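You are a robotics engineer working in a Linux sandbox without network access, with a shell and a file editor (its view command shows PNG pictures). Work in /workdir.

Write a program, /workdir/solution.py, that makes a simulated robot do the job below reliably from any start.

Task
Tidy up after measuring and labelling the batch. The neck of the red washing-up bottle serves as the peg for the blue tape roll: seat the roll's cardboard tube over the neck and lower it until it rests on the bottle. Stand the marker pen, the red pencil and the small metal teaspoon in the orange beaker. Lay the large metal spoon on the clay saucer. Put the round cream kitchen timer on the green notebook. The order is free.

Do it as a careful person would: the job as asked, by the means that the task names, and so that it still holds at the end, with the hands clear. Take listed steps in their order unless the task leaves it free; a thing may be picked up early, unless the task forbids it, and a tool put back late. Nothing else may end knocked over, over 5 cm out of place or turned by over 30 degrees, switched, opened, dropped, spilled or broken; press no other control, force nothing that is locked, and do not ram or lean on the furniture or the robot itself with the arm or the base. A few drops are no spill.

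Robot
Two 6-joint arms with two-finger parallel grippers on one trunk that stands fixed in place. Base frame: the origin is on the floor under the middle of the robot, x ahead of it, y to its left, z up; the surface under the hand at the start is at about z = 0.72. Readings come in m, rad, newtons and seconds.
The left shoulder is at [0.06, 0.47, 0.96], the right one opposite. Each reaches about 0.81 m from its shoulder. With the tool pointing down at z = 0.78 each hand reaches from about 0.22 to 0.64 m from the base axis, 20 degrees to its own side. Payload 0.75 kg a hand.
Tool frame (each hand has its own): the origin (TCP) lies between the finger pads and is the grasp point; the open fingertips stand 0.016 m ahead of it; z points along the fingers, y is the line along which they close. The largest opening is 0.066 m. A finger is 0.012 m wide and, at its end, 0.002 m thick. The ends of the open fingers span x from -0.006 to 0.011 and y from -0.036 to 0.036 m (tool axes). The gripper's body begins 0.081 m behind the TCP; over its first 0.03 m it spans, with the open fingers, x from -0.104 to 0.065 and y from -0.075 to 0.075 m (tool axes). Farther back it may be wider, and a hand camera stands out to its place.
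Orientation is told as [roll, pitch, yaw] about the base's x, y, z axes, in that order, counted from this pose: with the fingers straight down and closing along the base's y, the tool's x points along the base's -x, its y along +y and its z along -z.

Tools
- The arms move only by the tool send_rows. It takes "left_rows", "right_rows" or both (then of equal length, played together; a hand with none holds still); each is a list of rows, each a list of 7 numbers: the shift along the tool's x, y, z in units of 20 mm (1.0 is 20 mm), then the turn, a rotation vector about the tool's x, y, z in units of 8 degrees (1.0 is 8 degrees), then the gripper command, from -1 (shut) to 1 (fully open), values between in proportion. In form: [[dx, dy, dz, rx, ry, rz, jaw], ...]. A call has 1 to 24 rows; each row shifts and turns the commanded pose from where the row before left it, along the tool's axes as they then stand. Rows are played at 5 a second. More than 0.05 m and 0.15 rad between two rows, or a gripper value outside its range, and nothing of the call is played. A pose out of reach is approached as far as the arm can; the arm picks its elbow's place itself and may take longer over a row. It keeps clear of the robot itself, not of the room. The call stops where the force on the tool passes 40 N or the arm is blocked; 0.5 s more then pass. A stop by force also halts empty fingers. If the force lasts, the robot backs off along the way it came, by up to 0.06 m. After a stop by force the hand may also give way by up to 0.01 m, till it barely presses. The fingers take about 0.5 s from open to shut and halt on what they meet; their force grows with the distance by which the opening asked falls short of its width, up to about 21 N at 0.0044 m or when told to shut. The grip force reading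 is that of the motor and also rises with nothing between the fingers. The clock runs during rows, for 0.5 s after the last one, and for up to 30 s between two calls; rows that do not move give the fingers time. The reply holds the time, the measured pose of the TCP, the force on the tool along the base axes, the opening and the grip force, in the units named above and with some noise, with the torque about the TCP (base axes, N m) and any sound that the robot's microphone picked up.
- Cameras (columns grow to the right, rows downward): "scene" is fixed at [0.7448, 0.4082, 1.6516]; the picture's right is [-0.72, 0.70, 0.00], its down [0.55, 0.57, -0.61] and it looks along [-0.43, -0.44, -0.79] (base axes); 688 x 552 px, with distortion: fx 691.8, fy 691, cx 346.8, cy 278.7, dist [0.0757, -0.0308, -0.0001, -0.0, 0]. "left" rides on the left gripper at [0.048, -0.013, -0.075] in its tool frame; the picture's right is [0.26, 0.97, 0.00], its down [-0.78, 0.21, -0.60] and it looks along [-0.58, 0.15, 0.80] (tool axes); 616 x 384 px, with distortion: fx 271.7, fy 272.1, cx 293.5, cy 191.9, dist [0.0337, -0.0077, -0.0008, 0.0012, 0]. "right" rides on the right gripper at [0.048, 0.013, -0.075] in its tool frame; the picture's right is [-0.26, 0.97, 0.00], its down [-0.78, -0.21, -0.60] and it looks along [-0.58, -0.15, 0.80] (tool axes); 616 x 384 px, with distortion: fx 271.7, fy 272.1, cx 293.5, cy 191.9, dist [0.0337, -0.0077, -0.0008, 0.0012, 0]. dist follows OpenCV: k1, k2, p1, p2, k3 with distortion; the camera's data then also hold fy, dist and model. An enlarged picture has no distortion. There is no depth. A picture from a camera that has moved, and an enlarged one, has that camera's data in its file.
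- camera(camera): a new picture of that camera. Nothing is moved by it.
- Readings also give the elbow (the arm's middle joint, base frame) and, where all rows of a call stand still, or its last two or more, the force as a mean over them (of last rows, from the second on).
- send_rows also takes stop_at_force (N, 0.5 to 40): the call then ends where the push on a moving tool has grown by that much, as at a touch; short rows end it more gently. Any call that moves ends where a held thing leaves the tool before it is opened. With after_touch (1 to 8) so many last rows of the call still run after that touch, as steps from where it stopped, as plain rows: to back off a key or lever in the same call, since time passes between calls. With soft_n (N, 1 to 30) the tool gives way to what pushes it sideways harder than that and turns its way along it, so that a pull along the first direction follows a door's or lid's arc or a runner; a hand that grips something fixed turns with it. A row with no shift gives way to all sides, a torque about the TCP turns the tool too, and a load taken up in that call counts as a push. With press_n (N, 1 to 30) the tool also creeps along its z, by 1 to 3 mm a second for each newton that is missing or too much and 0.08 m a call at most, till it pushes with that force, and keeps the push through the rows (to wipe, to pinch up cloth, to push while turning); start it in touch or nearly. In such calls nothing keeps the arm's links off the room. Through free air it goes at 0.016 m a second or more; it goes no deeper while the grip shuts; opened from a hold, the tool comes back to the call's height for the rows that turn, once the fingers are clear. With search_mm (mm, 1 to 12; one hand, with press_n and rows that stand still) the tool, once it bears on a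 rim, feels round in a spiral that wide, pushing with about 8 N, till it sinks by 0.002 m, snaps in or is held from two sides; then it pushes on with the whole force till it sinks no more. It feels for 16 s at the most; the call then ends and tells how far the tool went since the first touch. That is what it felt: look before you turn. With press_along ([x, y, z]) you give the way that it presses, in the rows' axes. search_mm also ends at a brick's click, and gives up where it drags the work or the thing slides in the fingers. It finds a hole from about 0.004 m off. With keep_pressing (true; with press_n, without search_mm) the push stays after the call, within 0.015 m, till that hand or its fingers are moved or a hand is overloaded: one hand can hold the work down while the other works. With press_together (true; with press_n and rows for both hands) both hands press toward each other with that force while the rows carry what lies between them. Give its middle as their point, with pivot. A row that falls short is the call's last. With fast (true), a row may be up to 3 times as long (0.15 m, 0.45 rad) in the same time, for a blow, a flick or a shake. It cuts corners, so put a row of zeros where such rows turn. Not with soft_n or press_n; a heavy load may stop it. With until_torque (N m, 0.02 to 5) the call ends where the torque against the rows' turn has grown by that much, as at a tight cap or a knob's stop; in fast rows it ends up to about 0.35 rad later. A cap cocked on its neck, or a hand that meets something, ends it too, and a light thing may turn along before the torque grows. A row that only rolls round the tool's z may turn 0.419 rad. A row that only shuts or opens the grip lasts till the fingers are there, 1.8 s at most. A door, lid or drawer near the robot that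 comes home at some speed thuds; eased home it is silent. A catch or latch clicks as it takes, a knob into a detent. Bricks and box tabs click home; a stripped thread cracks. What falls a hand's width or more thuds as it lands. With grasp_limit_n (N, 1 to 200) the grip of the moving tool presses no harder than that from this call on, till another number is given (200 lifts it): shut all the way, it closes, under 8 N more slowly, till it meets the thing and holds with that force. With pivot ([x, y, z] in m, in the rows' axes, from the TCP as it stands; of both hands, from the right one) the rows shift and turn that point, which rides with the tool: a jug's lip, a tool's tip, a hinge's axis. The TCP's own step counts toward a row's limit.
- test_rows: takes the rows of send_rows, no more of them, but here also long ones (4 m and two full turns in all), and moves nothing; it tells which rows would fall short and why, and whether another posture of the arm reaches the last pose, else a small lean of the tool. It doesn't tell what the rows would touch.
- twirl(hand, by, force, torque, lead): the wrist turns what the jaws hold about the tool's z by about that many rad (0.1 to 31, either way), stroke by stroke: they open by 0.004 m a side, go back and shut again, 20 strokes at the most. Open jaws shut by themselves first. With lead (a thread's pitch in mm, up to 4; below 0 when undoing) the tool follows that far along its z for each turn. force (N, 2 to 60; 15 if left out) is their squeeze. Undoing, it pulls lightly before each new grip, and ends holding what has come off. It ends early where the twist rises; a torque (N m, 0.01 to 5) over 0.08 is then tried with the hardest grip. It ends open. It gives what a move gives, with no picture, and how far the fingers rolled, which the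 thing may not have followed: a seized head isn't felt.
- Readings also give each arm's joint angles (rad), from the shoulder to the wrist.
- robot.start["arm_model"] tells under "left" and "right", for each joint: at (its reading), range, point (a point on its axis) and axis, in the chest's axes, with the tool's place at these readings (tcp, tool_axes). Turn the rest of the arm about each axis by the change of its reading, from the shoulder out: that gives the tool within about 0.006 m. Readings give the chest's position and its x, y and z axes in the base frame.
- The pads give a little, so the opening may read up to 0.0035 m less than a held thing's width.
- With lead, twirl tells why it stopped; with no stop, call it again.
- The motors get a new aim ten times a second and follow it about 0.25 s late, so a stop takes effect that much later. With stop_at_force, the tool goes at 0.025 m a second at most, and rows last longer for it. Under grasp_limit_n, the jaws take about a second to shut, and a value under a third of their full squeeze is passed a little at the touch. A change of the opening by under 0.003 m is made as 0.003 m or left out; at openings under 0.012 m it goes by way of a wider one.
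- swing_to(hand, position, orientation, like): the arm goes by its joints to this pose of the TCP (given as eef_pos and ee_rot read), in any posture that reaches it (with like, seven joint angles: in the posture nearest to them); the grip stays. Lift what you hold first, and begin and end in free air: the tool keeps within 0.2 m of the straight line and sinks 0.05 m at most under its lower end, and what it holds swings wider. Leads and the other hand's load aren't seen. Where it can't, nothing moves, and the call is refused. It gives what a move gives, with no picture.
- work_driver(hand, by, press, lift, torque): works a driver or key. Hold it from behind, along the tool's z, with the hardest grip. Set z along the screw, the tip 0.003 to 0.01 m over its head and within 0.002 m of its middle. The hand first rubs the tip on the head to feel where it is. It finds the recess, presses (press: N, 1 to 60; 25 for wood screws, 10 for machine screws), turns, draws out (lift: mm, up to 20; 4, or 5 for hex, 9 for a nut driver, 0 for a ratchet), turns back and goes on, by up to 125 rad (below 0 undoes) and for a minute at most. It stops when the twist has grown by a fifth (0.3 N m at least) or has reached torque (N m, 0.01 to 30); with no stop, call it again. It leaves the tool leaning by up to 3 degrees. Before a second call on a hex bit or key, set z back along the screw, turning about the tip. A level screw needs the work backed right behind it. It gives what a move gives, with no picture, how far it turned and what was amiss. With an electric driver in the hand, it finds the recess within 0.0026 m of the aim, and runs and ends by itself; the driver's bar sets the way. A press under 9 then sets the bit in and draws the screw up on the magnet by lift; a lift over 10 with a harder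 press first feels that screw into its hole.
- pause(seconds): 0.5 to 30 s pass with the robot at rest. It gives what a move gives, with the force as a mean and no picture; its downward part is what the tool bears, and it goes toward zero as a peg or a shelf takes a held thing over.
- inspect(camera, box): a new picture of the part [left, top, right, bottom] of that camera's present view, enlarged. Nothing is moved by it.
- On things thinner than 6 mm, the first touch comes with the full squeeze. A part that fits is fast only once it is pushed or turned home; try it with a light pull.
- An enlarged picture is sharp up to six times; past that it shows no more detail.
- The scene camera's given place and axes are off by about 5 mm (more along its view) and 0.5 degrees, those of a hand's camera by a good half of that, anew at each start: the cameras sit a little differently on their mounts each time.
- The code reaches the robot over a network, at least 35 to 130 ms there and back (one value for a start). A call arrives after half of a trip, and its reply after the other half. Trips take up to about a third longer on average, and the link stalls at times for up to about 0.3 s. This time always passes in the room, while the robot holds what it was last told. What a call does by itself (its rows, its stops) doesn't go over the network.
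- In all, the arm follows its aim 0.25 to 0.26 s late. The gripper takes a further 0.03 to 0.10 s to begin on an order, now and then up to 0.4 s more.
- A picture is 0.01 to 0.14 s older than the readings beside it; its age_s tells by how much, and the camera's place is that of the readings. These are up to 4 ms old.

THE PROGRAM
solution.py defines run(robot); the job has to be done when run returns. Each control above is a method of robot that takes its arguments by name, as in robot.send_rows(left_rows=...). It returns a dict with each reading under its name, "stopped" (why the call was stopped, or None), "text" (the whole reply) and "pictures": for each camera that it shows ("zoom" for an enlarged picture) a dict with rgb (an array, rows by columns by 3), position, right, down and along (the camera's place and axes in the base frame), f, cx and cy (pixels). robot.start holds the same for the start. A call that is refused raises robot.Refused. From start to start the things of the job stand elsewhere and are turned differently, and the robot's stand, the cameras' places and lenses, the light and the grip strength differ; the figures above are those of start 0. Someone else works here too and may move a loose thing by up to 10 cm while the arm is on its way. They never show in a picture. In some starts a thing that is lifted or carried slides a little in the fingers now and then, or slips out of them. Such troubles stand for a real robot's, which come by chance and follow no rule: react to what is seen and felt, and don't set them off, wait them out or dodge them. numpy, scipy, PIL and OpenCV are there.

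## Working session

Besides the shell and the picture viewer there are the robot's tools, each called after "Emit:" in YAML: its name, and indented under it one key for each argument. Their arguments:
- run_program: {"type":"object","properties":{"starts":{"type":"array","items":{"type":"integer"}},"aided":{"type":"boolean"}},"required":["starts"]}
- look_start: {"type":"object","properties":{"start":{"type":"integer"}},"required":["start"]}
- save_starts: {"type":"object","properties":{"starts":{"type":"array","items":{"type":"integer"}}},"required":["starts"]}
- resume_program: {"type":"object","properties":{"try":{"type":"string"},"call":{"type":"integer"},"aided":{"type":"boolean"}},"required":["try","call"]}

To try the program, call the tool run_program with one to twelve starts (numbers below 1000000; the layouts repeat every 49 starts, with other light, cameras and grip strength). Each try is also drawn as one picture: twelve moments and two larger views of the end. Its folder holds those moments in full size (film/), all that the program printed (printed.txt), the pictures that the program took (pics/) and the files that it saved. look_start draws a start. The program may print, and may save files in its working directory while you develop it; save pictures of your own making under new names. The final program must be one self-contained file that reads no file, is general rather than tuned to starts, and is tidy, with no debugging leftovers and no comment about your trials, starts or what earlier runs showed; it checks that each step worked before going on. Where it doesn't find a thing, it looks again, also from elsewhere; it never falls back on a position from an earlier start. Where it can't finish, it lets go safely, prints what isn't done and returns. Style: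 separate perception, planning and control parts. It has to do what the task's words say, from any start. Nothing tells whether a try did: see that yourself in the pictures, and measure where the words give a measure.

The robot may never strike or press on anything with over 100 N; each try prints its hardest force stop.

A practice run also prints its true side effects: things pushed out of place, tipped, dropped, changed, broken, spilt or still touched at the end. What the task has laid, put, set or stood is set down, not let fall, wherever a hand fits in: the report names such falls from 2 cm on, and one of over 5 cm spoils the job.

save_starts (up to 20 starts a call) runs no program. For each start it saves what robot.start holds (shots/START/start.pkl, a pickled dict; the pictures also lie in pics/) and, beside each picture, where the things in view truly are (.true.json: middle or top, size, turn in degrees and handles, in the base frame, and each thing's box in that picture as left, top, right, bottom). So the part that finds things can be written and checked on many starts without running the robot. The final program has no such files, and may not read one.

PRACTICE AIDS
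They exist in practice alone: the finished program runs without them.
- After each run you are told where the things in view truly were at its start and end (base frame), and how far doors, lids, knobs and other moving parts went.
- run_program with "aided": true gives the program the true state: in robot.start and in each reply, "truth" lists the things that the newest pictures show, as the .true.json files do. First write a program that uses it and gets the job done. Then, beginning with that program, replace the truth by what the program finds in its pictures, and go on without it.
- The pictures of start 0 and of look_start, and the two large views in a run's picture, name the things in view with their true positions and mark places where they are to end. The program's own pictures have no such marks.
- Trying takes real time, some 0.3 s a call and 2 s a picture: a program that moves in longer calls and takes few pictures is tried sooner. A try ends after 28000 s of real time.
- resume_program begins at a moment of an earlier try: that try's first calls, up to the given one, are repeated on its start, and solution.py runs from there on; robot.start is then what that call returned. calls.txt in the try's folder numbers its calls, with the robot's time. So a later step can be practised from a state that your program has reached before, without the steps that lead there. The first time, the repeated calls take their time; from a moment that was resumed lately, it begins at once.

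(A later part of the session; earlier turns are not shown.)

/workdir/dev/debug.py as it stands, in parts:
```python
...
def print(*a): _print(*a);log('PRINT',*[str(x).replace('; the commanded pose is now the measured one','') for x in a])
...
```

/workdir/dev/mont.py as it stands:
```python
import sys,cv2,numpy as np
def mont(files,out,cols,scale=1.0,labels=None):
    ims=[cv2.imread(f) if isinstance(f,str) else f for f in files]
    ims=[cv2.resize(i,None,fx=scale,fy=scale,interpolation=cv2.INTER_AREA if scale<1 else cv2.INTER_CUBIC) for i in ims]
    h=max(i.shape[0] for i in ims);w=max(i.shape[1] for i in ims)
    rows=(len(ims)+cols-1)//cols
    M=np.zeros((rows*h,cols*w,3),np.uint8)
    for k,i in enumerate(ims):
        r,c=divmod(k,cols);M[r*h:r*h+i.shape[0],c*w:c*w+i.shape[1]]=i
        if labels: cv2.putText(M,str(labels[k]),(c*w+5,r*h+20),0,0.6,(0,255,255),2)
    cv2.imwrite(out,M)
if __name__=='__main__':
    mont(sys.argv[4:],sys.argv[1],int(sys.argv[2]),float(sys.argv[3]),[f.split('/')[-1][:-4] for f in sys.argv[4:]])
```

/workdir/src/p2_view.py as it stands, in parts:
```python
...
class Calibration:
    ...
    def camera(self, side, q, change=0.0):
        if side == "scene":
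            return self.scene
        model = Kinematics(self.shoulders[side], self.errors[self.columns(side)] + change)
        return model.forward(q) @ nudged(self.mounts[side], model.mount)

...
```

```bash
cd /workdir && cat dev/lib.py dev/debug.py dev/ed.py dev/show.py dev/ends.py; ls runs | tail -30
```

```text
import glob
def load(pattern='p[0-9]*.py'):
    g={'__name__':'lib'}
    import sys,types
    m=types.ModuleType('sol');sys.modules['sol']=m
    for f in sorted(glob.glob('/workdir/src/'+pattern)):
        exec(compile(open(f).read(),f,'exec'),m.__dict__)
    return m
S=load()
globals().update({k:v for k,v in S.__dict__.items() if not k.startswith('__')})
np.set_printoptions(precision=3,suppress=True,linewidth=220)
import pickle
class FakeRobot:
    def __init__(s,start): s.start=start
def load_log(run):
    d=pickle.load(open(f'/workdir/dev/data/{run}.pkl' if isinstance(run,int) else '/workdir/runs/%s/log.pkl'%run,'rb'))
    for e in d['trace']:
        if 'picture' in e and e['picture']['rgb'].ndim==1: e['picture']['rgb']=cv2.imdecode(e['picture']['rgb'],1)
    return d
from mont import mont
def calibrated(run,count=99):
    d=load_log(run);rig=Rig(FakeRobot(d['start']));cal=rig.calibration;cal.errors=d['errors']
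    for a in rig.arms.values(): a.model=cal.model(a.side)
    views=[]
    for e in d['trace']:
        c=e.get('camera')
        if c is None or c=='full' or len(views)>=count: continue
        rig.reply=e['reply']
        v=View(e['picture'],cal.scene if c=='scene' else cal.camera(c,rig.arms[c].q));v.cam=c;v.about=e.get('about');v.reply=e['reply']
        [v.hide(a.balls()) for a in rig.arms.values()];views.append(v)
    return d,rig,views
def tpose(t,z=TABLE): return pose(turn(2,np.radians(t['yaw'])),[*t['centre'][:2],z])
def plane_img(v,T,ur,vr,res,ax=(0,1),off=0.0,step=0.01):
    U,V=np.meshgrid(np.arange(ur[0],ur[1],res),np.arange(vr[1],vr[0],-res));P=np.zeros(U.shape+(3,))+off
    P[...,ax[0]]=U;P[...,ax[1]]=V
    im,seen=v.sample(v.rgb,apply(T,P.reshape(-1,3)).reshape(P.shape));im=im[...,::-1].copy()
    if step:
        from geo import grid
        grid(im,ur,vr,res,step)
    return im,seen.mean()
RUNS={0:'006_start0',1:'007_start1',2:'007_start2',3:'007_start3',4:'007_start4',5:'008_start5',**{k:'009_start%d'%k for k in range(6,10)},**{k:'010_start%d'%k for k in range(10,20)}}
def truths(d):
    """truth by name at start, and latest at each entry"""
    return {t['name']:t for t in d['start']['truth']}
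NAMES={'bottle':'washing-up liquid','beaker':'orange beaker','timer':'kitchen timer','tape':'masking tape','saucer':'plant saucer','notebook':'notebook','marker':'marker pen','pencil':'pencil','spoon':'spoon','teaspoon':'teaspoon'}
def draw(v,shape,T,im=None,gap=0.0012):
    """edge elements coloured by their contrast"""
    if im is None: im=np.ascontiguousarray(np.clip(v.rgb[...,::-1],0,255).astype(np.uint8))
    at,tg,col,c2,fr,bk,sp,sl=np.moveaxis(shape.outline,1,0);sight=apply(inverse(T),v.eye[None])-at;n=unit(np.cross(tg,sight));r=(sl[:,0]+abs((n*sp).sum(1)))[:,None]
    c,s=contrasts(v,shape.outline,T[None],gap)
    for p,ci,si in zip(v.project(apply(T,at+n*r)),c[0],s[0]):
        if si: cv2.circle(im,tuple((p*16).astype(int).tolist()),20,(0,255,0) if ci>0.5 else (0,255,255) if ci>0.1 else (255,0,255),-1,cv2.LINE_AA,4)
    return im
def crop(v,im,T,half=0.11,z=0.02,out=300):
    c=T[:3,3]+UP*z;p=v.project(c[None])[0];h=half*v.focal[0]/norm(c-v.eye);s=out/2/h
    return cv2.warpAffine(im,np.array([[s,0,out/2-p[0]*s],[0,s,out/2-p[1]*s]]),(out,out),flags=cv2.INTER_CUBIC if s>1 else cv2.INTER_AREA)
def true_pose(k,d,name): return pickle.load(open('/workdir/dev/gauge.pkl','rb'))[k]@tpose(truths(d)[NAMES[name]])
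def load_dump(run):
    run='/workdir/runs/'+run
    return pickle.load(open(run+'/dump.pkl','rb'))
def unpack(p):
    rgb=cv2.imdecode(p['rgb'],1);v=View(dict(rgb=rgb,f=p['focal'][0],fy=p['focal'][1],cx=p['centre'][0],cy=p['centre'][1],dist=p['lens']),p['T']);v.source=p['source']
    v.range=cv2.imdecode(p['mask'],0)*np.uint8(255);return v
def world_of(e,after=False):
    w=World();w.poses=dict(e['after' if after else 'poses']);w.hosts=dict(e['hosts']);w.doubted=set(e['doubted']);w.unexplored=set();return w
def plain(v): return np.ascontiguousarray(np.clip(v.rgb[...,::-1],0,255).astype(np.uint8))


# ---------------- development hooks (not part of the final program)
import pickle,time,traceback
LOG=open('log.txt','w');DUMP=[];T0=time.time();_print=print
def log(*a): _print('%4.0f'%(time.time()-T0),*a,file=LOG,flush=True)
def print(*a): _print(*a);log('PRINT',*[str(x).replace('; the commanded pose is now the measured one','') for x in a])
NAMES={'bottle':'washing-up liquid','beaker':'orange beaker','timer':'kitchen timer','tape':'masking tape','saucer':'plant saucer','notebook':'notebook','marker':'marker pen','pencil':'pencil','spoon':'spoon','teaspoon':'teaspoon'}
def mm(v,f='%.0f'): return ','.join(f%(x*1000) for x in np.ravel(v))
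class Spy:
    def __init__(s,r): s.r=r;s.start=r.start;s.Refused=r.Refused;s.n=0;s.truth={t['name']:t for t in r.start.get('truth',[])}
    def __getattr__(s,name):
        def f(**k):
            out=getattr(s.r,name)(**k);s.n+=1
            for t in out.get('truth',[]) or []: s.truth[t['name']]=t
            if 'icrophone' in out.get('text',''): log('   SOUND call',s.n,[l[:120] for l in out['text'].split('\n') if 'icrophone' in l])
            return out
        return f
def true_of(name):
    t=WORKER[0].rig.robot.truth.get(NAMES.get(name))
    return 'true %s yaw %s tilt %s'%(mm(np.subtract(t['centre'],UP*TABLE)),t.get('yaw'),t.get('tilt')) if t else ''
def pack(v):
    g=min(1,255/np.percentile(v.rgb[::4,::4],99.9))
    return dict(rgb=cv2.imencode('.jpg',np.clip(np.where(v.rgb>0,np.maximum(v.rgb*g,3),0),0,255).astype(np.uint8),[cv2.IMWRITE_JPEG_QUALITY,97,cv2.IMWRITE_JPEG_SAMPLING_FACTOR,cv2.IMWRITE_JPEG_SAMPLING_FACTOR_444])[1],T=v.T.copy(),focal=v.focal,centre=v.centre,lens=v.lens,source=('hand' if v.lens.any() else 'scene',None),mask=cv2.imencode('.png',(v.range>0).astype(np.uint8))[1])
LASTV=[None];NOTE=[];DEPTH=[0]
def dump(w,views,kind):
    if LASTV[0] is not views[0]:
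        W=WORKER[0];LASTV[0]=views[0]
        DUMP.append(dict(kind=kind,call=W.rig.robot.n,views=[pack(v) for v in views],poses=dict(w.poses),hosts=dict(w.hosts),doubted=set(w.doubted),held=W.held,hold=W.hold,truth=dict(W.rig.robot.truth),tools={a.side:a.pose for a in W.arms}))
    return len(DUMP)-1
def noting(f,tag):
    def new(*a,**k):
        s=f(*a,**k);NOTE.append('%s %.2f/%.1f'%(tag,s.fit,s.shown));return s
    return new
search=noting(search,'s');_nearby=World.nearby
def nearby(w,name,views):
    h=judge(w.shapes[name],views,w.poses[name]);s=_nearby(w,name,views);NOTE[:]=['here %.2f/%.1f other %.2f by %.0f'%(h.fit,h.shown,s.fit,1000*displacement(w.shapes[name],s.T,w.poses[name]))];return s
World.nearby=nearby
def watch(kind):
    old=getattr(World,kind)
    def new(w,name,views,*a,**k):
        n=dump(w,views,kind);before=w.poses.get(name);host=w.hosts.get(name);wit=len(w.witnesses.get(name,[]))
        if not DEPTH[0]: NOTE.clear()
        DEPTH[0]+=1
        try: old(w,name,views,*a,**k)
        finally: DEPTH[0]-=1
        DUMP[n]['after']=dict(w.poses)
        if DEPTH[0]: return
        T=w.poses.get(name);d=0 if before is None or T is None else displacement(w.shapes[name],before,T)
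        if kind=='confirm' and (wit or host=='beaker') and w.hosts.get(name)==host and w.knows(name) and d==0: return
        if kind=='confirm' and name=='tape': NOTE.append(true_of(name)[-8:])
        if kind=='confirm' and host!='beaker': s=judge(w.shapes[name],w.unobscured(name,views,host),T);NOTE.append('%.2f'%s.fit)
        if kind=='track' and not NOTE and d<0.002: return
        if kind=='find' and before is None and T is not None and (n==0 or len(w.witnesses[name])>2 and float(NOTE[-1][2:6])>0.62): return
        log('  #%d'%n,kind,name,*NOTE,*(['at',mm(T[:3,3]-UP*TABLE),'yaw %.0f'%np.degrees(bearing(T[:3,0])),'moved %.1f'%(d*1000)] if T is not None else []),'' if w.knows(name) else 'DOUBT',true_of(name) if d>0.004 or not w.knows(name) else '')
    setattr(World,kind,new)
for kind in ('track','find','confirm','refine'): watch(kind)
_sih=search_in_hand
CEN={'timer':0.017,'tape':0.0125,'spoon':0.0085,'teaspoon':0.0065,'marker':0.009,'pencil':0.00375}
def resid(W,T):
    t=W.rig.robot.truth.get(NAMES[W.held]);host=[c.host for c in W.chores if c.thing==W.held][0];h=W.rig.robot.truth.get(NAMES[host])
    if not t or not h: return ''
    d=t['centre']+(W.world.poses[host][:3,3]-h['centre'])*[1,1,0]-apply(T,UP[None]*CEN[W.held])[0]
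    return '%s tilt%+.0f'%(mm(d),t['tilt']-np.degrees(np.arccos(np.clip(T[2,2],-1,1))))
def search_in_hand(shape,views,tool,hold):
    W=WORKER[0];n=dump(W.world,[RAW[0],views[1]],'hand');h=_sih(shape,views,tool,hold);tw=twist_between(hold,h);DUMP[n]['in_hand']=tool@h
    log('  #%d'%n,'in hand %.2f'%judge(shape,views,tool@h).fit,'resid',resid(W,tool@hold),*(['-> shift',mm(tw[3:]),'swing %.0f'%np.degrees(tw[1]),'resid',resid(W,tool@h)] if tw.any() and norm(tw[3:])>0.0015 else []));return h
RAW=[None];_sv=Rig.scene_view
def scene_view(r,*a): RAW[0]=_sv(r,*a);return RAW[0]
Rig.scene_view=scene_view
_retake=Arm.retake_aim
def retake_aim(a):
    p=a.pose;_retake(a);log('   retake',a.side,'moved',mm(a.pose[:3,3]-p[:3,3]))
Arm.retake_aim=retake_aim
_cheapest=cheapest
def cheapest(planners,*a,**k):
    p=_cheapest(planners,*a,**k)
    log('PLAN',planners[0].chore.thing,'' if planners[0].goal is None else 'relay',*((p.side,'%.1f'%p.cost,np.round(p.genes[:3],2)) if p else ['none']));return p
def moved(kind):
    old=getattr(Worker,kind)
    def new(w,chore,arm,*a):
        r=old(w,chore,arm,*a)
        log('  ',kind,'call',w.rig.robot.n,'w',mm(arm.opening,'%.1f') if kind=='take' else '',true_of(chore.thing),'' if kind=='take' else 'thought '+mm(apply(w.world.poses[chore.thing],UP[None]*w.world.shapes[chore.thing].height/2)-UP*TABLE));return r
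    setattr(Worker,kind,new)
for kind in ('take','set_down'): moved(kind)
_jaws=Arm.set_jaws
def set_jaws(a,o,**k):
    _jaws(a,o,**k)
    if o==0: log('   shut call',a.rig.robot.n,'w',mm(a.opening,'%.1f'),'tcp',mm(a.pose[:3,3]-UP*TABLE))
Arm.set_jaws=set_jaws
WORKER=[None];_init=Worker.__init__
def __init__(s,robot): WORKER[0]=s;_init(s,robot)
Worker.__init__=__init__
_run=run
def run(robot):
    try: _run(Spy(robot))
    except Exception: log(traceback.format_exc());raise
    finally:
        import resource
        pickle.dump(DUMP,open('dump.pkl','wb'));log('end, calls',WORKER[0].rig.robot.n,'MB',resource.getrusage(resource.RUSAGE_SELF).ru_maxrss//1024)
def sub(f,a,b):
    f='/workdir/src/'+f if '/' not in f else f
    s=open(f).read();assert s.count(a)>=1,(f,a);open(f,'w').write(s.replace(a,b))
def between(f,a,b,new):
    """replace from the start of a up to (not including) b; b=None means the end"""
    f='/workdir/src/'+f if '/' not in f else f
    s=open(f).read();i=s.index(a);j=len(s) if b is None else s.index(b,i+1);open(f,'w').write(s[:i]+new+s[j:])
"""show.py run:dumps:thing[:half[:p]] ...  -> m.png (p = plain, without outlines)"""
from lib import *
import sys
SH=all_shapes();ims=[];lab=[];C={}
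for a in sys.argv[1:]:
    run,ns,name,*r=a.split(':')
    if run not in C: C[run]=load_dump(run)
    for n in map(int,ns.split(',')):
        e=C[run][n];P=dict(e.get('after',e['poses']))
        if 'in_hand' in e: P[e['held']]=e['in_hand']
        T=P.get(name,e['poses'].get(name))
        for p in e['views'][:2]:
            v=unpack(p);im=plain(v)
            if len(r)<2:
                for m in {name,e['held']}|{g for g,h in e['hosts'].items() if h==name}:
                    if m in P: draw(v,SH[m],P[m],im)
            hand=v.source[0]!='scene'
            ims.append(cv2.resize(im[:,116:500],(350,350)) if hand else crop(v,im,T,float(r[0]) if r else 0.11,SH[name].height*0.6,350));lab.append('%s#%d'%(run[4:],n))
mont(ims,'m.png',min(4,len(ims)),1,lab)
"""ends.py run... : crops of beaker, bottle, saucer and notebook from the last table view"""
from lib import *
import sys
ims=[];lab=[]
for pat in sys.argv[1:]:
  for run in sorted(glob.glob('/workdir/runs/%s'%pat)):
    e=[e for e in load_dump(run.split('/')[-1]+'/') if e['held'] is None and e['views'][0]['source'][0]=='scene' and e['kind']!='hand'][-1];v=unpack(e['views'][0]);im=plain(v)
    im=np.uint8(255*(im/255)**0.75)
    for name,half,z in(('beaker',0.085,0.11),('bottle',0.095,0.14),('saucer',0.13,0.02),('notebook',0.13,0.02)):
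        ims.append(crop(v,im,e['after'][name],half,z,190));lab.append(run.split('/')[-1].replace('_start',':') if name=='beaker' else '')
mont(ims,'/workdir/dev/m.png',8,1,lab)
022_start15
022_start16
022_start2
022_start3
022_start5
023_start5
024_start5
025_start5
026_start5
027_start5
028_start18
028_start19
028_start53
028_start54
028_start55
029_start57
029_start61
029_start62
029_start66
029_start68
030_start57
031_start57
032_start57
033_start57
034_start57
035_start20
035_start21
035_start22
035_start23
035_start57
```

```bash
cd /workdir/dev && cat ../runs/035_start57/log.txt | cut -c1-200 | head -40; grep -n "confirm tape" ../runs/0{22,28,29,35}_*/log.txt | cut -c1-200; python show.py 035_start57:11:tape:0.11:p 035_start57:11:tape:0.11 022_start5:12:tape:0.11:p 022_start5:12:tape:0.11
```

```text
  26    retake left moved -0,0,-1
 204 PLAN timer  right 0.3 [0.89 0.65 0.03]
 206    retake right moved -1,0,1
 231    shut call 96 w 60.7 tcp 466,-184,28
 234    take call 97 w 60.7 true 467,-191,51 yaw -174.0 tilt 2 
 244   #4 in hand 0.93 resid -2,-4,1 tilt-0
 253   #5 track notebook here 0.99/1.2 other 0.99 by 1 at 339,-327,0 yaw 92 moved 0.6  
 263    set_down call 114 w  true 345,-326,30 yaw 130.0 tilt 0 thought 341,-327,43
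 273   #6 confirm timer 0.78 at 340,-326,13 yaw 92 moved 1.3  
 276 PLAN tape  left 1.6 [0.22 0.89 0.95]
 289   #7 track tape here 0.85/1.1 other 0.85 by 1 at 398,172,0 yaw 0 moved 0.5  
 297   #8 track tape here 0.87/1.1 other 0.87 by 0 at 398,172,0 yaw 0 moved 0.0  
 304    shut call 141 w 17.7 tcp 351,178,22
 306    take call 142 w 17.7 true 394,175,53 yaw 178.0 tilt 1 
 318   #9 in hand 0.97 resid -2,-0,0 tilt+3 -> shift -0,-2,-1 swing 2 resid 1,-0,-0 tilt+2
 338    set_down call 160 w  true 503,179,138 yaw 161.0 tilt 19 thought 497,180,140
 348   #11 confirm tape  tilt 19 0.24 at 497,180,128 yaw 85 moved 0.0 DOUBT true 503,179,138 yaw 161.0 tilt 19
 349   #11 find tape s 0.37/0.3 at 497,180,128 yaw 85 moved 0.0 DOUBT true 503,179,138 yaw 161.0 tilt 19
 455   #12 confirm tape  tilt 19 0.25 at 497,180,128 yaw 85 moved 0.0 DOUBT true 503,179,138 yaw 161.0 tilt 19
 460   #12 find tape s 0.06/1.4 s 0.30/0.0 at 497,180,128 yaw 85 moved 0.0 DOUBT true 503,179,138 yaw 161.0 tilt 19
 460 PRINT the tape is not to be seen
 461 PLAN spoon  left 0.3 [0.56 0.43 0.18]
 474   #13 track spoon here 0.89/1.6 other 0.89 by 0 at 257,177,0 yaw -90 moved 0.4  
 486   #14 track spoon here 0.88/1.4 other 0.89 by 1 at 257,178,0 yaw -90 moved 0.5  
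 495    shut call 235 w 10.0 tcp 259,226,18
 498    take call 236 w 10.0 true 258,183,53 yaw -90.0 tilt 1 
 508   #15 in hand 0.93 resid -1,0,1 tilt-1 -> shift 0,1,-2 swing -0 resid -0,-0,-1 tilt-0
 514   #16 track saucer here 0.95/0.8 other 0.95 by 0 at 374,348,0 yaw 0 moved 0.3  
 522    set_down call 250 w  true 342,329,26 yaw 31.0 tilt 8 thought 340,327,23
 531   #17 track bottle here 0.23/0.8 other 0.35 by 77 at 497,180,0 yaw 85 moved 0.0 DOUBT true 499,185,112 yaw 88.0 tilt 0
 531   #17 find bottle s 0.31/0.8 at 497,180,0 yaw 85 moved 0.0 DOUBT true 499,185,112 yaw 88.0 tilt 0
 531   #17 confirm tape  tilt 19 0.26 at 497,180,128 yaw 85 moved 0.0 DOUBT true 503,179,138 yaw 161.0 tilt 19
 532   #17 find tape s 0.32/0.5 at 497,180,128 yaw 85 moved 0.0 DOUBT true 503,179,138 yaw 161.0 tilt 19
 532   #17 confirm spoon 0.83 at 341,327,15 yaw 32 moved 2.2  
 534 PLAN teaspoon  right 1.2 [0.37 0.27 0.04]
 554   #18 track teaspoon here 0.69/1.5 other 0.73 by 3 at 469,-93,0 yaw 154 moved 1.6  
 564   #19 track teaspoon here 0.74/1.6 other 0.75 by 3 at 470,-94,0 yaw 155 moved 1.6  
 577    shut call 284 w 8.3 tcp 521,-116,16
 580    take call 285 w 8.3 true 469,-95,42 yaw 155.0 tilt 1 
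 592   #20 in hand 0.98 resid 1,-2,1 tilt+0
../runs/022_start15/log.txt:13: 382   #11 confirm tape 0.75 at 620,31,128 yaw 27 moved 9.0  true 619,38,139 yaw -116.0 tilt 10
../runs/022_start16/log.txt:15: 392   #11 confirm tape 0.69 at 659,157,128 yaw 112 moved 4.9  true 665,154,138 yaw 178.0 tilt 8
../runs/022_start2/log.txt:17: 381   #11 confirm tape 0.62 at 572,49,128 yaw 133 moved 10.6  true 569,45,139 yaw -162.0 tilt 12
../runs/022_start3/log.txt:14: 347   #11 confirm tape 0.79 at 564,85,128 yaw 44 moved 7.2  true 564,90,141 yaw -122.0 tilt 11
../runs/022_start5/log.txt:17: 360   #12 confirm tape 0.58 at 656,97,128 yaw 140 moved 16.5  true 659,91,137 yaw 146.0 tilt 30
../runs/028_start18/log.txt:23: 355   #15 confirm tape 0 tilt 8 0.85 at 536,-30,128 yaw 169 moved 8.2  true 535,-33,140 yaw 67.0 tilt 8
../runs/028_start18/log.txt:50: 664   #31 confirm tape 0 tilt 4 0.88 at 536,-32,128 yaw 169 moved 8.0  true 536,-31,139 yaw 72.0 tilt 4
../runs/028_start19/log.txt:15: 337   #11 confirm tape 0 tilt 4 0.91 at 518,-12,128 yaw 130 moved 3.4  
../runs/028_start53/log.txt:13: 334   #11 confirm tape 0 tilt 7 0.85 at 629,97,128 yaw 143 moved 1.6  
../runs/028_start54/log.txt:13: 323   #11 confirm tape 0 tilt 2 0.81 at 663,97,128 yaw 143 moved 3.1  
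../runs/028_start55/log.txt:16: 342   #11 confirm tape 0 tilt 3 0.84 at 594,142,128 yaw 85 moved 1.0  
../runs/029_start57/log.txt:17: 386   #11 confirm tape  tilt 19 0.65 at 493,176,128 yaw 85 moved 10.4  true 494,181,138 yaw 159.0 tilt 19
../runs/029_start61/log.txt:19: 404   #12 confirm tape  tilt 10 0.89 at 561,194,128 yaw -8 moved 4.8  true 563,196,138 yaw 171.0 tilt 10
../runs/029_start62/log.txt:14: 371   #11 confirm tape  tilt 11 0.78 at 563,25,128 yaw 98 moved 8.6  true 562,25,139 yaw -93.0 tilt 11
../runs/029_start66/log.txt:23: 466   #15 confirm tape 0 tilt 2 0.90 at 526,183,128 yaw 162 moved 1.5  
../runs/029_start68/log.txt:13: 378   #11 confirm tape 0 tilt 4 0.88 at 516,-11,128 yaw 148 moved 0.9  
../runs/035_start20/log.txt:14: 341   #11 confirm tape 0 tilt 5 0.92 at 657,94,128 yaw 139 moved 2.1  
../runs/035_start21/log.txt:15: 341   #11 confirm tape 0 tilt 3 0.92 at 579,-9,128 yaw 110 moved 1.5  
../runs/035_start22/log.txt:13: 336   #11 confirm tape  tilt 29 0.76 at 537,-47,128 yaw 89 moved 16.5  true 531,-47,137 yaw 166.0 tilt 29
../runs/035_start23/log.txt:23: 411   #15 confirm tape  tilt 10 0.85 at 561,232,128 yaw 109 moved 7.6  true 560,233,141 yaw -18.0 tilt 10
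../runs/035_start57/log.txt:17: 348   #11 confirm tape  tilt 19 0.24 at 497,180,128 yaw 85 moved 0.0 DOUBT true 503,179,138 yaw 161.0 tilt 19
../runs/035_start57/log.txt:19: 455   #12 confirm tape  tilt 19 0.25 at 497,180,128 yaw 85 moved 0.0 DOUBT true 503,179,138 yaw 161.0 tilt 19
../runs/035_start57/log.txt:32: 531   #17 confirm tape  tilt 19 0.26 at 497,180,128 yaw 85 moved 0.0 DOUBT true 503,179,138 yaw 161.0 tilt 19
../runs/035_start57/log.txt:45: 625   #22 confirm tape  tilt 19 0.26 at 497,180,128 yaw 85 moved 0.0 DOUBT true 503,179,138 yaw 161.0 tilt 19
../runs/035_start57/log.txt:54: 707   #27 confirm tape  tilt 19 0.26 at 497,180,128 yaw 85 moved 0.0 DOUBT true 503,179,138 yaw 161.0 tilt 19
../runs/035_start57/log.txt:65: 787   #32 confirm tape  tilt 19 0.26 at 497,180,128 yaw 85 moved 0.0 DOUBT true 503,179,138 yaw 161.0 tilt 19
../runs/035_start57/log.txt:69: 875   #33 confirm tape  tilt 19 0.25 at 497,180,128 yaw 85 moved 0.0 DOUBT true 503,179,138 yaw 161.0 tilt 19
../runs/035_start57/log.txt:73: 969   #34 confirm tape  tilt 19 0.32 at 497,180,128 yaw 85 moved 0.0 DOUBT true 503,179,138 yaw 161.0 tilt 19
```

View /workdir/dev/m.png

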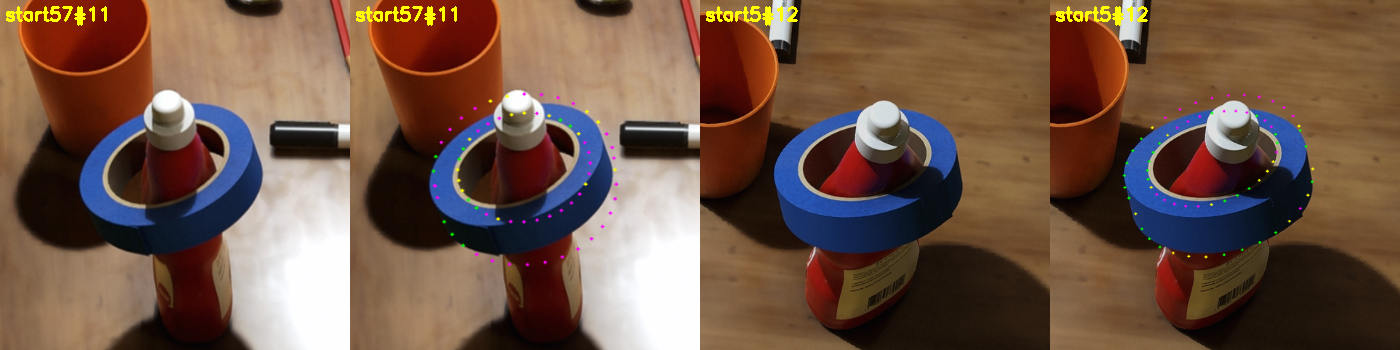

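```bash
cd /workdir/runs && for r in 023_start5 024_start5 025_start5 026_start5 027_start5 030_start57 031_start57 032_start57 033_start57 034_start57; do echo "== $r"; head -c 1500 $r/printed.txt; done; ls /workdir/dev | tr '\n' ' '; cat /workdir/dev/t46.py
```

```text
== 023_start5
tcp [0.642, 0.0498, 0.8848] [-0.054, -0.934, -0.426] [3.0, -4.2, 3.7] 0.018
masking tape [0.667, 0.095, 0.865] 149.0 1
washing-up liquid [0.666, 0.095, 0.832] -50.0 0
== 024_start5
tcp [0.6406, 0.0509, 0.8806] [-0.051, -0.925, -0.429] [0.5, -1.2, 1.8] 0.018
masking tape [0.666, 0.096, 0.863] 149.0 1
washing-up liquid [0.666, 0.095, 0.833] -50.0 0
== 025_start5
tcp [0.6405, 0.0509, 0.8803] [-0.051, -0.925, -0.431] [-2.2, 1.2, 2.2] 0.0241
masking tape [0.665, 0.096, 0.86] 149.0 3
washing-up liquid [0.666, 0.095, 0.832] -51.0 0
== 026_start5
Traceback (most recent call last):
  File "solution.py", line 2094, in run
    rig=Rig(robot);arm=rig.arms['left'];arm.jaw=2*0.024/0.066-1
  File "solution.py", line 1741, in __init__
    mounts = {side: inverse(arm.read_pose) @ told_pose(pictures[side]) for side, arm in self.arms.items()}
                                                       ~~~~~~~~^^^^^^
KeyError: 'left'
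== 027_start5
[-0.66  0.91  0.98  0.4   0.35 -0.52]
0 out -0.8 tan -0.9 up -1.0 [0.665, 0.096, 0.86] 3 [ 0.     0.034  0.009  0.009 -0.    -0.012]
1 out 0.4 tan -1.5 up -0.3 [0.665, 0.096, 0.86] 3 [ 0.003  0.042  0.009 -0.005 -0.002 -0.   ]
2 out 1.2 tan -2.4 up 2.8 [0.665, 0.096, 0.86] 3 [ 0.003  0.052  0.012 -0.003 -0.005  0.001]
3 out 3.2 tan -2.1 up 14.2 [0.665, 0.096, 0.86] 3 [ 0.003  0.051  0.012 -0.004 -0.004  0.001]
4 out 10.8 tan -1.7 up 21.3 [0.665, 0.096, 0.86] 3 [ 0.002  0.007  0.009 -0.004 -0.001  0.001]
5 out 16.7 tan -1.7 up 24.8 [0.665, 0.096, 0.86] 3 [ 0.004  0.006  0.011 -0.006 -0.002  0.002]
6 out 24.5 tan -1.6 up 29.0 [0.665, 0.096, 0.86] 3 [ 0.002  0.006  0.009 -0.006 -0.     0.001]
7 out 27.6 tan -1.1 up 30.9 [0.665, 0.096, 0.86] 3 [ 0.003  0.008  0.007 -0.008 -0.     0.006]
8 out 29.4 tan -0.8 up 30.9 [0.665, 0.096, 0.86] 3 [ 0.002  0.012  0.004 -0.005  0.001  0.002]
== 030_start57
tcp [0.5214, -0.1062, 0.7391] [0.103, -0.087, -0.407] [-15.7, -13.0, 9.0] 0.0241 [0.677, 1.035, 0.0, 0.965, -0.033, 1.011, 1.096]
== 031_start57
tcp [0.5207, -0.1043, 0.7396] [0.107, -0.081, -0.41] [-1.8, -1.6, 0.7] 0.024 [0.679, 1.037, 0.0, 0.96, -0.024, 1.012, 1.094]
== 032_start57
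tcp [0.5217, -0.1058, 0.739] [-23.6, -18.8, 12.9] [0.677, 1.037, 0.0, 0.962, -0.035, 1.011, 1.096] None
tcp [0.522, -0.1054, 0.7388] [-26.3, -21.2, 16.8] [0.677, 1.042, 0.0, 0.951, -0.035, 1.019, 1.096] None
tcp [0.5217, -0.1059, 0.7389] [-8.0, -6.2, 1.8] [0.679, 1.045, 0.0, 0.944, -0.035, 1.03, 1.096] stopped in row 1 (right hand): the force on the tool passed its limit at 40 N (the readings are from after the stop); the commanded pose is now the measured one
== 033_start57
[0.5222, -0.1058, 0.7387] 0.0123
[0.5212, -0.1065, 0.7387] 0.0083
== 034_start57
tcp [0.4614, 0.2103, 0.8703] [0.03, 0.706, -2.021] [1.6, -2.0, 3.2] 0.0243
masking tape [0.5, 0.182, 0.859] 159.0 4
washing-up liquid [0.501, 0.183, 0.833] 90.0 0
__pycache__ b.png chk.py collect.py data debug.py diffs.pkl e1.py e2.py e3.py ed.py ends.py fitk.py found.pkl g.png gauge.pkl geo.py h.png inhand.pkl kin.py lib.py m.png m0.png m1.png m12.png m6.png mkdata.py mont.py mos.png o1.txt o2.txt par.sh probe.py r1.pkl r2.pkl reg.py routes_r1.pkl routes_r2.pkl show.py t1.py t10.py t11.py t12.py t13.py t14.py t15.py t16.py t17.py t18.py t19.py t2.py t20.py t21.py t22.py t23.py t24.py t25.py t26.py t27.py t28.py t29.py t3.py t30.py t31.py t32.py t33.py t34.py t35.py t36.py t37.py t38.py t39.py t4.py t40.py t41.py t42.py t43.py t44.py t45.py t46.py t47.py t48.py t49.py t5.py t50.py t51.py t52.py t6.py t7.py t8.py t9.py timer.pkl z10.png z3.png from lib import *
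import glob,os
for run in sorted(glob.glob('/workdir/runs/01[6-9]_*')+glob.glob('/workdir/runs/02*')):
    run=os.path.basename(run)
    try: D=load_dump(run)
    except Exception: continue
    if not D or 'masking tape' not in D[-1]['truth']: continue
    tr=D[-1]['truth'];t=tr['masking tape'];b=tr['washing-up liquid']
    hs=[e for e in D if e['held']=='tape']
    if not hs: continue
    e=hs[-1];side=min(e['tools'],key=lambda s:norm(e['tools'][s][:3,3]-e['poses']['tape'][:3,3]));tool=e['tools'][side]
    R=turn(2,np.radians(b['yaw']));off=(np.subtract(t['centre'],b['centre']))@R
    g=(tool[:3,3]-e['poses']['tape'][:3,3])@R
    eo=(e['poses']['tape'][:3,3]-e['poses']['bottle'][:3,3])@R
    tt=e['truth']['masking tape'];to=np.subtract(tt['centre'],e['truth']['washing-up liquid']['centre'])@R
    print(run,'tilt',t['tilt'],'z %.0f'%(1000*t['centre'][2]),'off(wide,narrow)',np.round(off[:2]*1000),'grip bearing from wide %.0f'%np.degrees(bearing(g)),'last look: thought',np.round(eo[:2]*1000),'true',np.round(to[:2]*1000),'tilt',tt['tilt'])
```

```bash
cd /workdir/runs && grep -n "set_down" 035_start22/log.txt | head -3; grep -n "set_down" 035_start57/log.txt | head -3; sed -n 150,170p 035_start22/calls.txt | cut -c1-260; ls 035_start22; cat /workdir/dev/probe.py
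```

```text
6: 249    set_down call 104 w  true 367,-470,30 yaw -53.0 tilt 0 thought 369,-469,43
12: 323    set_down call 156 w  true 531,-47,137 yaw 166.0 tilt 29 thought 541,-44,140
19: 386    set_down call 198 w  true 523,293,26 yaw -122.0 tilt 8 thought 522,294,23
8: 263    set_down call 114 w  true 345,-326,30 yaw 130.0 tilt 0 thought 341,-327,43
16: 338    set_down call 160 w  true 503,179,138 yaw 161.0 tilt 19 thought 497,180,140
29: 522    set_down call 250 w  true 342,329,26 yaw 31.0 tilt 8 thought 340,327,23
150 242.7 s inspect
151 244.5 s send_rows
152 245.2 s send_rows
153 246.4 s send_rows
154 247.8 s send_rows
155 248.5 s send_rows
156 250.1 s send_rows
157 251.4 s send_rows
158 252.9 s send_rows
159 255.3 s send_rows
160 256.4 s send_rows
161 257.8 s send_rows
162 259.8 s send_rows
163 259.8 s inspect
164 259.9 s inspect
165 259.9 s inspect
166 260.0 s inspect
167 260.0 s inspect
168 260.1 s inspect
169 260.1 s inspect
170 260.2 s inspect
calls.txt
dump.pkl
film
film.png
log.txt
pics
printed.txt
solution.py
def run(robot):
    rig=Rig.__new__(Rig);rig.robot=robot;rig.reply=robot.start;arm=Arm(rig,'left');arm.jaw=2*0.024/0.066-1
    arm.aim=arm.q-arm.usual_lag(arm.q).mean(0)
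    T0=arm.pose;out=unit((T0[:3,3]-[0.666,0.095,0])*[1,1,0]);out=unit(T0[:3,1]*[1,1,0])*np.sign(out@T0[:3,1]);tan=np.cross(UP,out)
    def tell(tag):
        d=arm.pose[:3,3]-T0[:3,3];r=robot.camera(camera='scene');t=[t for t in r['truth'] if t['name']=='masking tape'][0]
        print(tag,'out %.1f tan %.1f up %.1f'%(1000*d@out,1000*d@tan,1000*d[2]),t['centre'],t['tilt'],np.round(arm.q-arm.aim,3))
    print(np.round(arm.q,2))
    path=[arm.q]
    for T in (shift(UP*0.03+0.003*out)@T0,shift(UP*0.045+0.03*out)@T0): path+=list(line(arm.model,path[-1],T))
    play=arm.play
    def slow(aims):
        for k,a in enumerate(aims): play(a[None]);tell(k)
    arm.play=slow;arm.follow(path[1:],0.06)
```

```bash
cd /workdir && cat > solution.py <<'E'
import numpy as np
def run(robot):
    s=robot.start
    for side in ('left','right'):
        print(side,s[side+'_eef_pos'],s[side+'_ee_rot'],s[side+'_contact_force'],s[side+'_gripper_width'])
    r=robot.camera(camera='scene')
    for t in r['truth']:
        if t['name'] in ('masking tape','washing-up liquid'): print(t['name'],t['centre'],t['yaw'],t['tilt'])
    p=r['pictures']['scene'];c=np.array([t for t in r['truth'] if t['name']=='masking tape'][0]['centre'])-p['position']
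    u,v=p['cx']+p['f']*(c@p['right'])/(c@p['along']),p['cy']+p['f']*(c@p['down'])/(c@p['along'])
    robot.inspect(camera='scene',box=[int(u-72),int(v-58),int(u+72),int(v+58)])
    robot.camera(camera='left');robot.camera(camera='right')
E
```

```text
(no output)
```

Emit:
resume_program:
  try: "035_start22"
  call: 152
  aided: true

```text
start 22: the program ran to its end; ended at 245 s after 4 calls; force stops 0; side effects: masking tape is still touched; picture: runs/036_start22/film.png
truly, at the start (base frame, m): kitchen timer middle [0.514, -0.236, 0.737], turned 29.0 degrees; notebook middle [0.362, -0.472, 0.726], turned -71.0 degrees; spoon middle [0.246, 0.141, 0.729], turned -77.0 degrees; plant saucer middle [0.501, 0.259, 0.734], turned 97.0 degrees; marker pen middle [0.247, -0.056, 0.729], turned -17.0 degrees; orange beaker middle [0.67, -0.076, 0.778], turned 134.0 degrees; pencil middle [0.38, -0.12, 0.724], turned 0.0 degrees; teaspoon middle [0.311, -0.169, 0.727], turned -16.0 degrees; masking tape middle [0.421, 0.054, 0.732], turned 169.0 degrees; washing-up liquid middle [0.54, -0.045, 0.832], turned -83.0 degrees; dial middle [0.514, -0.236, 0.768], turned to 0.0 degrees (shut 0.0, open 355.0); white bottle cap middle [0.731, -0.307, 1.099], turned -46.0 degrees
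truly, at the end (base frame, m): kitchen timer middle [0.367, -0.47, 0.75], turned -53.0 degrees; notebook middle [0.362, -0.472, 0.726], turned -71.0 degrees; spoon middle [0.246, 0.141, 0.729], turned -77.0 degrees; plant saucer middle [0.501, 0.259, 0.734], turned 97.0 degrees; marker pen middle [0.247, -0.056, 0.729], turned -17.0 degrees; orange beaker middle [0.67, -0.076, 0.778], turned 134.0 degrees; pencil middle [0.38, -0.12, 0.724], turned 0.0 degrees; teaspoon middle [0.311, -0.169, 0.727], turned -16.0 degrees; masking tape middle [0.539, -0.046, 0.864], turned 172.0 degrees; washing-up liquid middle [0.54, -0.045, 0.832], turned -83.0 degrees; big vinegar bottle middle [0.731, -0.307, 0.913], turned -46.0 degrees; wide funnel middle [0.86, 0.0, 0.788], turned -90.0 degrees; pestle middle [0.814, 0.213, 0.814], turned -44.0 degrees; mortar middle [0.839, 0.189, 0.765], turned -70.0 degrees; white bottle cap middle [0.731, -0.307, 1.099], turned -46.0 degrees
truly, parts that move: dial turns from 0 (shut) to 355 (open) degrees: 0 at the start, 0 to 0 on the way, 0 at the end
left [0.1945, 0.4706, 1.0758] [-0.017, -0.244, 0.003] [-0.7, -0.1, 0.1] 0.0659
right [0.498, -0.0233, 0.8753] [-0.031, -0.726, 1.154] [-8.1, -6.5, 0.0] 0.0181
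masking tape [0.539, -0.046, 0.864] 172.0 1
washing-up liquid [0.54, -0.045, 0.832] -83.0 0
```

Emit:
resume_program:
  try: "035_start22"
  call: 153
  aided: true

```text
start 22: the program ran to its end; ended at 247 s after 4 calls; force stops 0; side effects: masking tape is still touched; dish soap is still touched; picture: runs/037_start22/film.png
truly, at the start (base frame, m): kitchen timer middle [0.514, -0.236, 0.737], turned 29.0 degrees; notebook middle [0.362, -0.472, 0.726], turned -71.0 degrees; spoon middle [0.246, 0.141, 0.729], turned -77.0 degrees; plant saucer middle [0.501, 0.259, 0.734], turned 97.0 degrees; marker pen middle [0.247, -0.056, 0.729], turned -17.0 degrees; orange beaker middle [0.67, -0.076, 0.778], turned 134.0 degrees; pencil middle [0.38, -0.12, 0.724], turned 0.0 degrees; teaspoon middle [0.311, -0.169, 0.727], turned -16.0 degrees; masking tape middle [0.421, 0.054, 0.732], turned 169.0 degrees; washing-up liquid middle [0.54, -0.045, 0.832], turned -83.0 degrees; dial middle [0.514, -0.236, 0.768], turned to 0.0 degrees (shut 0.0, open 355.0); white bottle cap middle [0.731, -0.307, 1.099], turned -46.0 degrees
truly, at the end (base frame, m): kitchen timer middle [0.367, -0.47, 0.75], turned -53.0 degrees; notebook middle [0.362, -0.472, 0.726], turned -71.0 degrees; spoon middle [0.246, 0.141, 0.729], turned -77.0 degrees; plant saucer middle [0.501, 0.259, 0.734], turned 97.0 degrees; marker pen middle [0.247, -0.056, 0.729], turned -17.0 degrees; orange beaker middle [0.67, -0.076, 0.778], turned 134.0 degrees; pencil middle [0.38, -0.12, 0.724], turned 0.0 degrees; teaspoon middle [0.311, -0.169, 0.727], turned -16.0 degrees; masking tape middle [0.537, -0.046, 0.861], turned 171.0 degrees; washing-up liquid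 middle [0.541, -0.045, 0.833], turned -83.0 degrees; big vinegar bottle middle [0.731, -0.307, 0.913], turned -46.0 degrees; wide funnel middle [0.86, 0.0, 0.788], turned -90.0 degrees; pestle middle [0.814, 0.213, 0.814], turned -44.0 degrees; mortar middle [0.839, 0.189, 0.765], turned -70.0 degrees; white bottle cap middle [0.731, -0.307, 1.099], turned -46.0 degrees
truly, parts that move: dial turns from 0 (shut) to 355 (open) degrees: 0 at the start, 0 to 0 on the way, 0 at the end
left [0.1945, 0.4706, 1.0758] [-0.017, -0.244, 0.003] [-0.7, -0.1, 0.1] 0.0659
right [0.4975, -0.0224, 0.8759] [-0.026, -0.73, 1.15] [-10.9, -8.1, 1.5] 0.0241
masking tape [0.537, -0.046, 0.861] 171.0 9
washing-up liquid [0.541, -0.045, 0.833] -83.0 1
```

Emit:
resume_program:
  try: "035_start22"
  call: 154
  aided: true

```text
start 22: the program ran to its end; ended at 248 s after 4 calls; force stops 0; side effects: dish soap is still touched; picture: runs/038_start22/film.png
truly, at the start (base frame, m): kitchen timer middle [0.514, -0.236, 0.737], turned 29.0 degrees; notebook middle [0.362, -0.472, 0.726], turned -71.0 degrees; spoon middle [0.246, 0.141, 0.729], turned -77.0 degrees; plant saucer middle [0.501, 0.259, 0.734], turned 97.0 degrees; marker pen middle [0.247, -0.056, 0.729], turned -17.0 degrees; orange beaker middle [0.67, -0.076, 0.778], turned 134.0 degrees; pencil middle [0.38, -0.12, 0.724], turned 0.0 degrees; teaspoon middle [0.311, -0.169, 0.727], turned -16.0 degrees; masking tape middle [0.421, 0.054, 0.732], turned 169.0 degrees; washing-up liquid middle [0.54, -0.045, 0.832], turned -83.0 degrees; dial middle [0.514, -0.236, 0.768], turned to 0.0 degrees (shut 0.0, open 355.0); white bottle cap middle [0.731, -0.307, 1.099], turned -46.0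 degrees
truly, at the end (base frame, m): kitchen timer middle [0.367, -0.47, 0.75], turned -53.0 degrees; notebook middle [0.362, -0.472, 0.726], turned -71.0 degrees; spoon middle [0.246, 0.141, 0.729], turned -77.0 degrees; plant saucer middle [0.501, 0.259, 0.734], turned 97.0 degrees; marker pen middle [0.247, -0.056, 0.729], turned -17.0 degrees; orange beaker middle [0.67, -0.076, 0.778], turned 134.0 degrees; pencil middle [0.38, -0.12, 0.724], turned 0.0 degrees; teaspoon middle [0.311, -0.169, 0.727], turned -16.0 degrees; masking tape middle [0.531, -0.047, 0.857], turned 166.0 degrees; washing-up liquid middle [0.54, -0.045, 0.833], turned -83.0 degrees; big vinegar bottle middle [0.731, -0.307, 0.913], turned -46.0 degrees; wide funnel middle [0.86, 0.0, 0.788], turned -90.0 degrees; pestle middle [0.814, 0.213, 0.814], turned -44.0 degrees; white bottle cap middle [0.731, -0.307, 1.099], turned -46.0 degrees; mortar middle [0.839, 0.189, 0.765], turned -70.0 degrees
truly, parts that move: dial turns from 0 (shut) to 355 (open) degrees: 0 at the start, 0 to 0 on the way, 0 at the end
left [0.1945, 0.4706, 1.0758] [-0.017, -0.244, 0.003] [-0.7, -0.1, 0.1] 0.0659
right [0.4989, -0.0233, 0.8976] [-0.022, -0.71, 1.148] [-3.1, -2.1, -8.8] 0.0239
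masking tape [0.534, -0.046, 0.86] 170.0 16
washing-up liquid [0.54, -0.045, 0.833] -83.0 0
```

```bash
cd /workdir/dev && ls ../runs/036_start22/pics ../runs/037_start22/pics | head -30; python - <<'E'
from mont import mont
import cv2,glob
ims=[];lab=[]
for r in ('036','037','038'):
    fs=sorted(glob.glob(f'/workdir/runs/{r}_start22/pics/*.png'))
    z=[f for f in fs if 'zoom' in f][-1];h=[f for f in fs if 'right' in f][-1]
    ims.append(cv2.resize(cv2.imread(z),(520,416)));lab.append(r)
for r in ('036','037','038'):
    fs=sorted(glob.glob(f'/workdir/runs/{r}_start22/pics/*.png'))
    h=[f for f in fs if 'right' in f][-1]
    ims.append(cv2.resize(cv2.imread(h)[60:340,130:480],(520,416),interpolation=cv2.INTER_CUBIC));lab.append(r)
mont(ims,'m.png',3,1,lab)
E
```

```text
../runs/036_start22/pics:
179_scene.json
179_scene.png
180_zoom.json
180_zoom.png
181_left.json
181_left.png
182_right.json
182_right.png

../runs/037_start22/pics:
181_scene.json
181_scene.png
182_zoom.json
182_zoom.png
183_left.json
183_left.png
184_right.json
184_right.png
```

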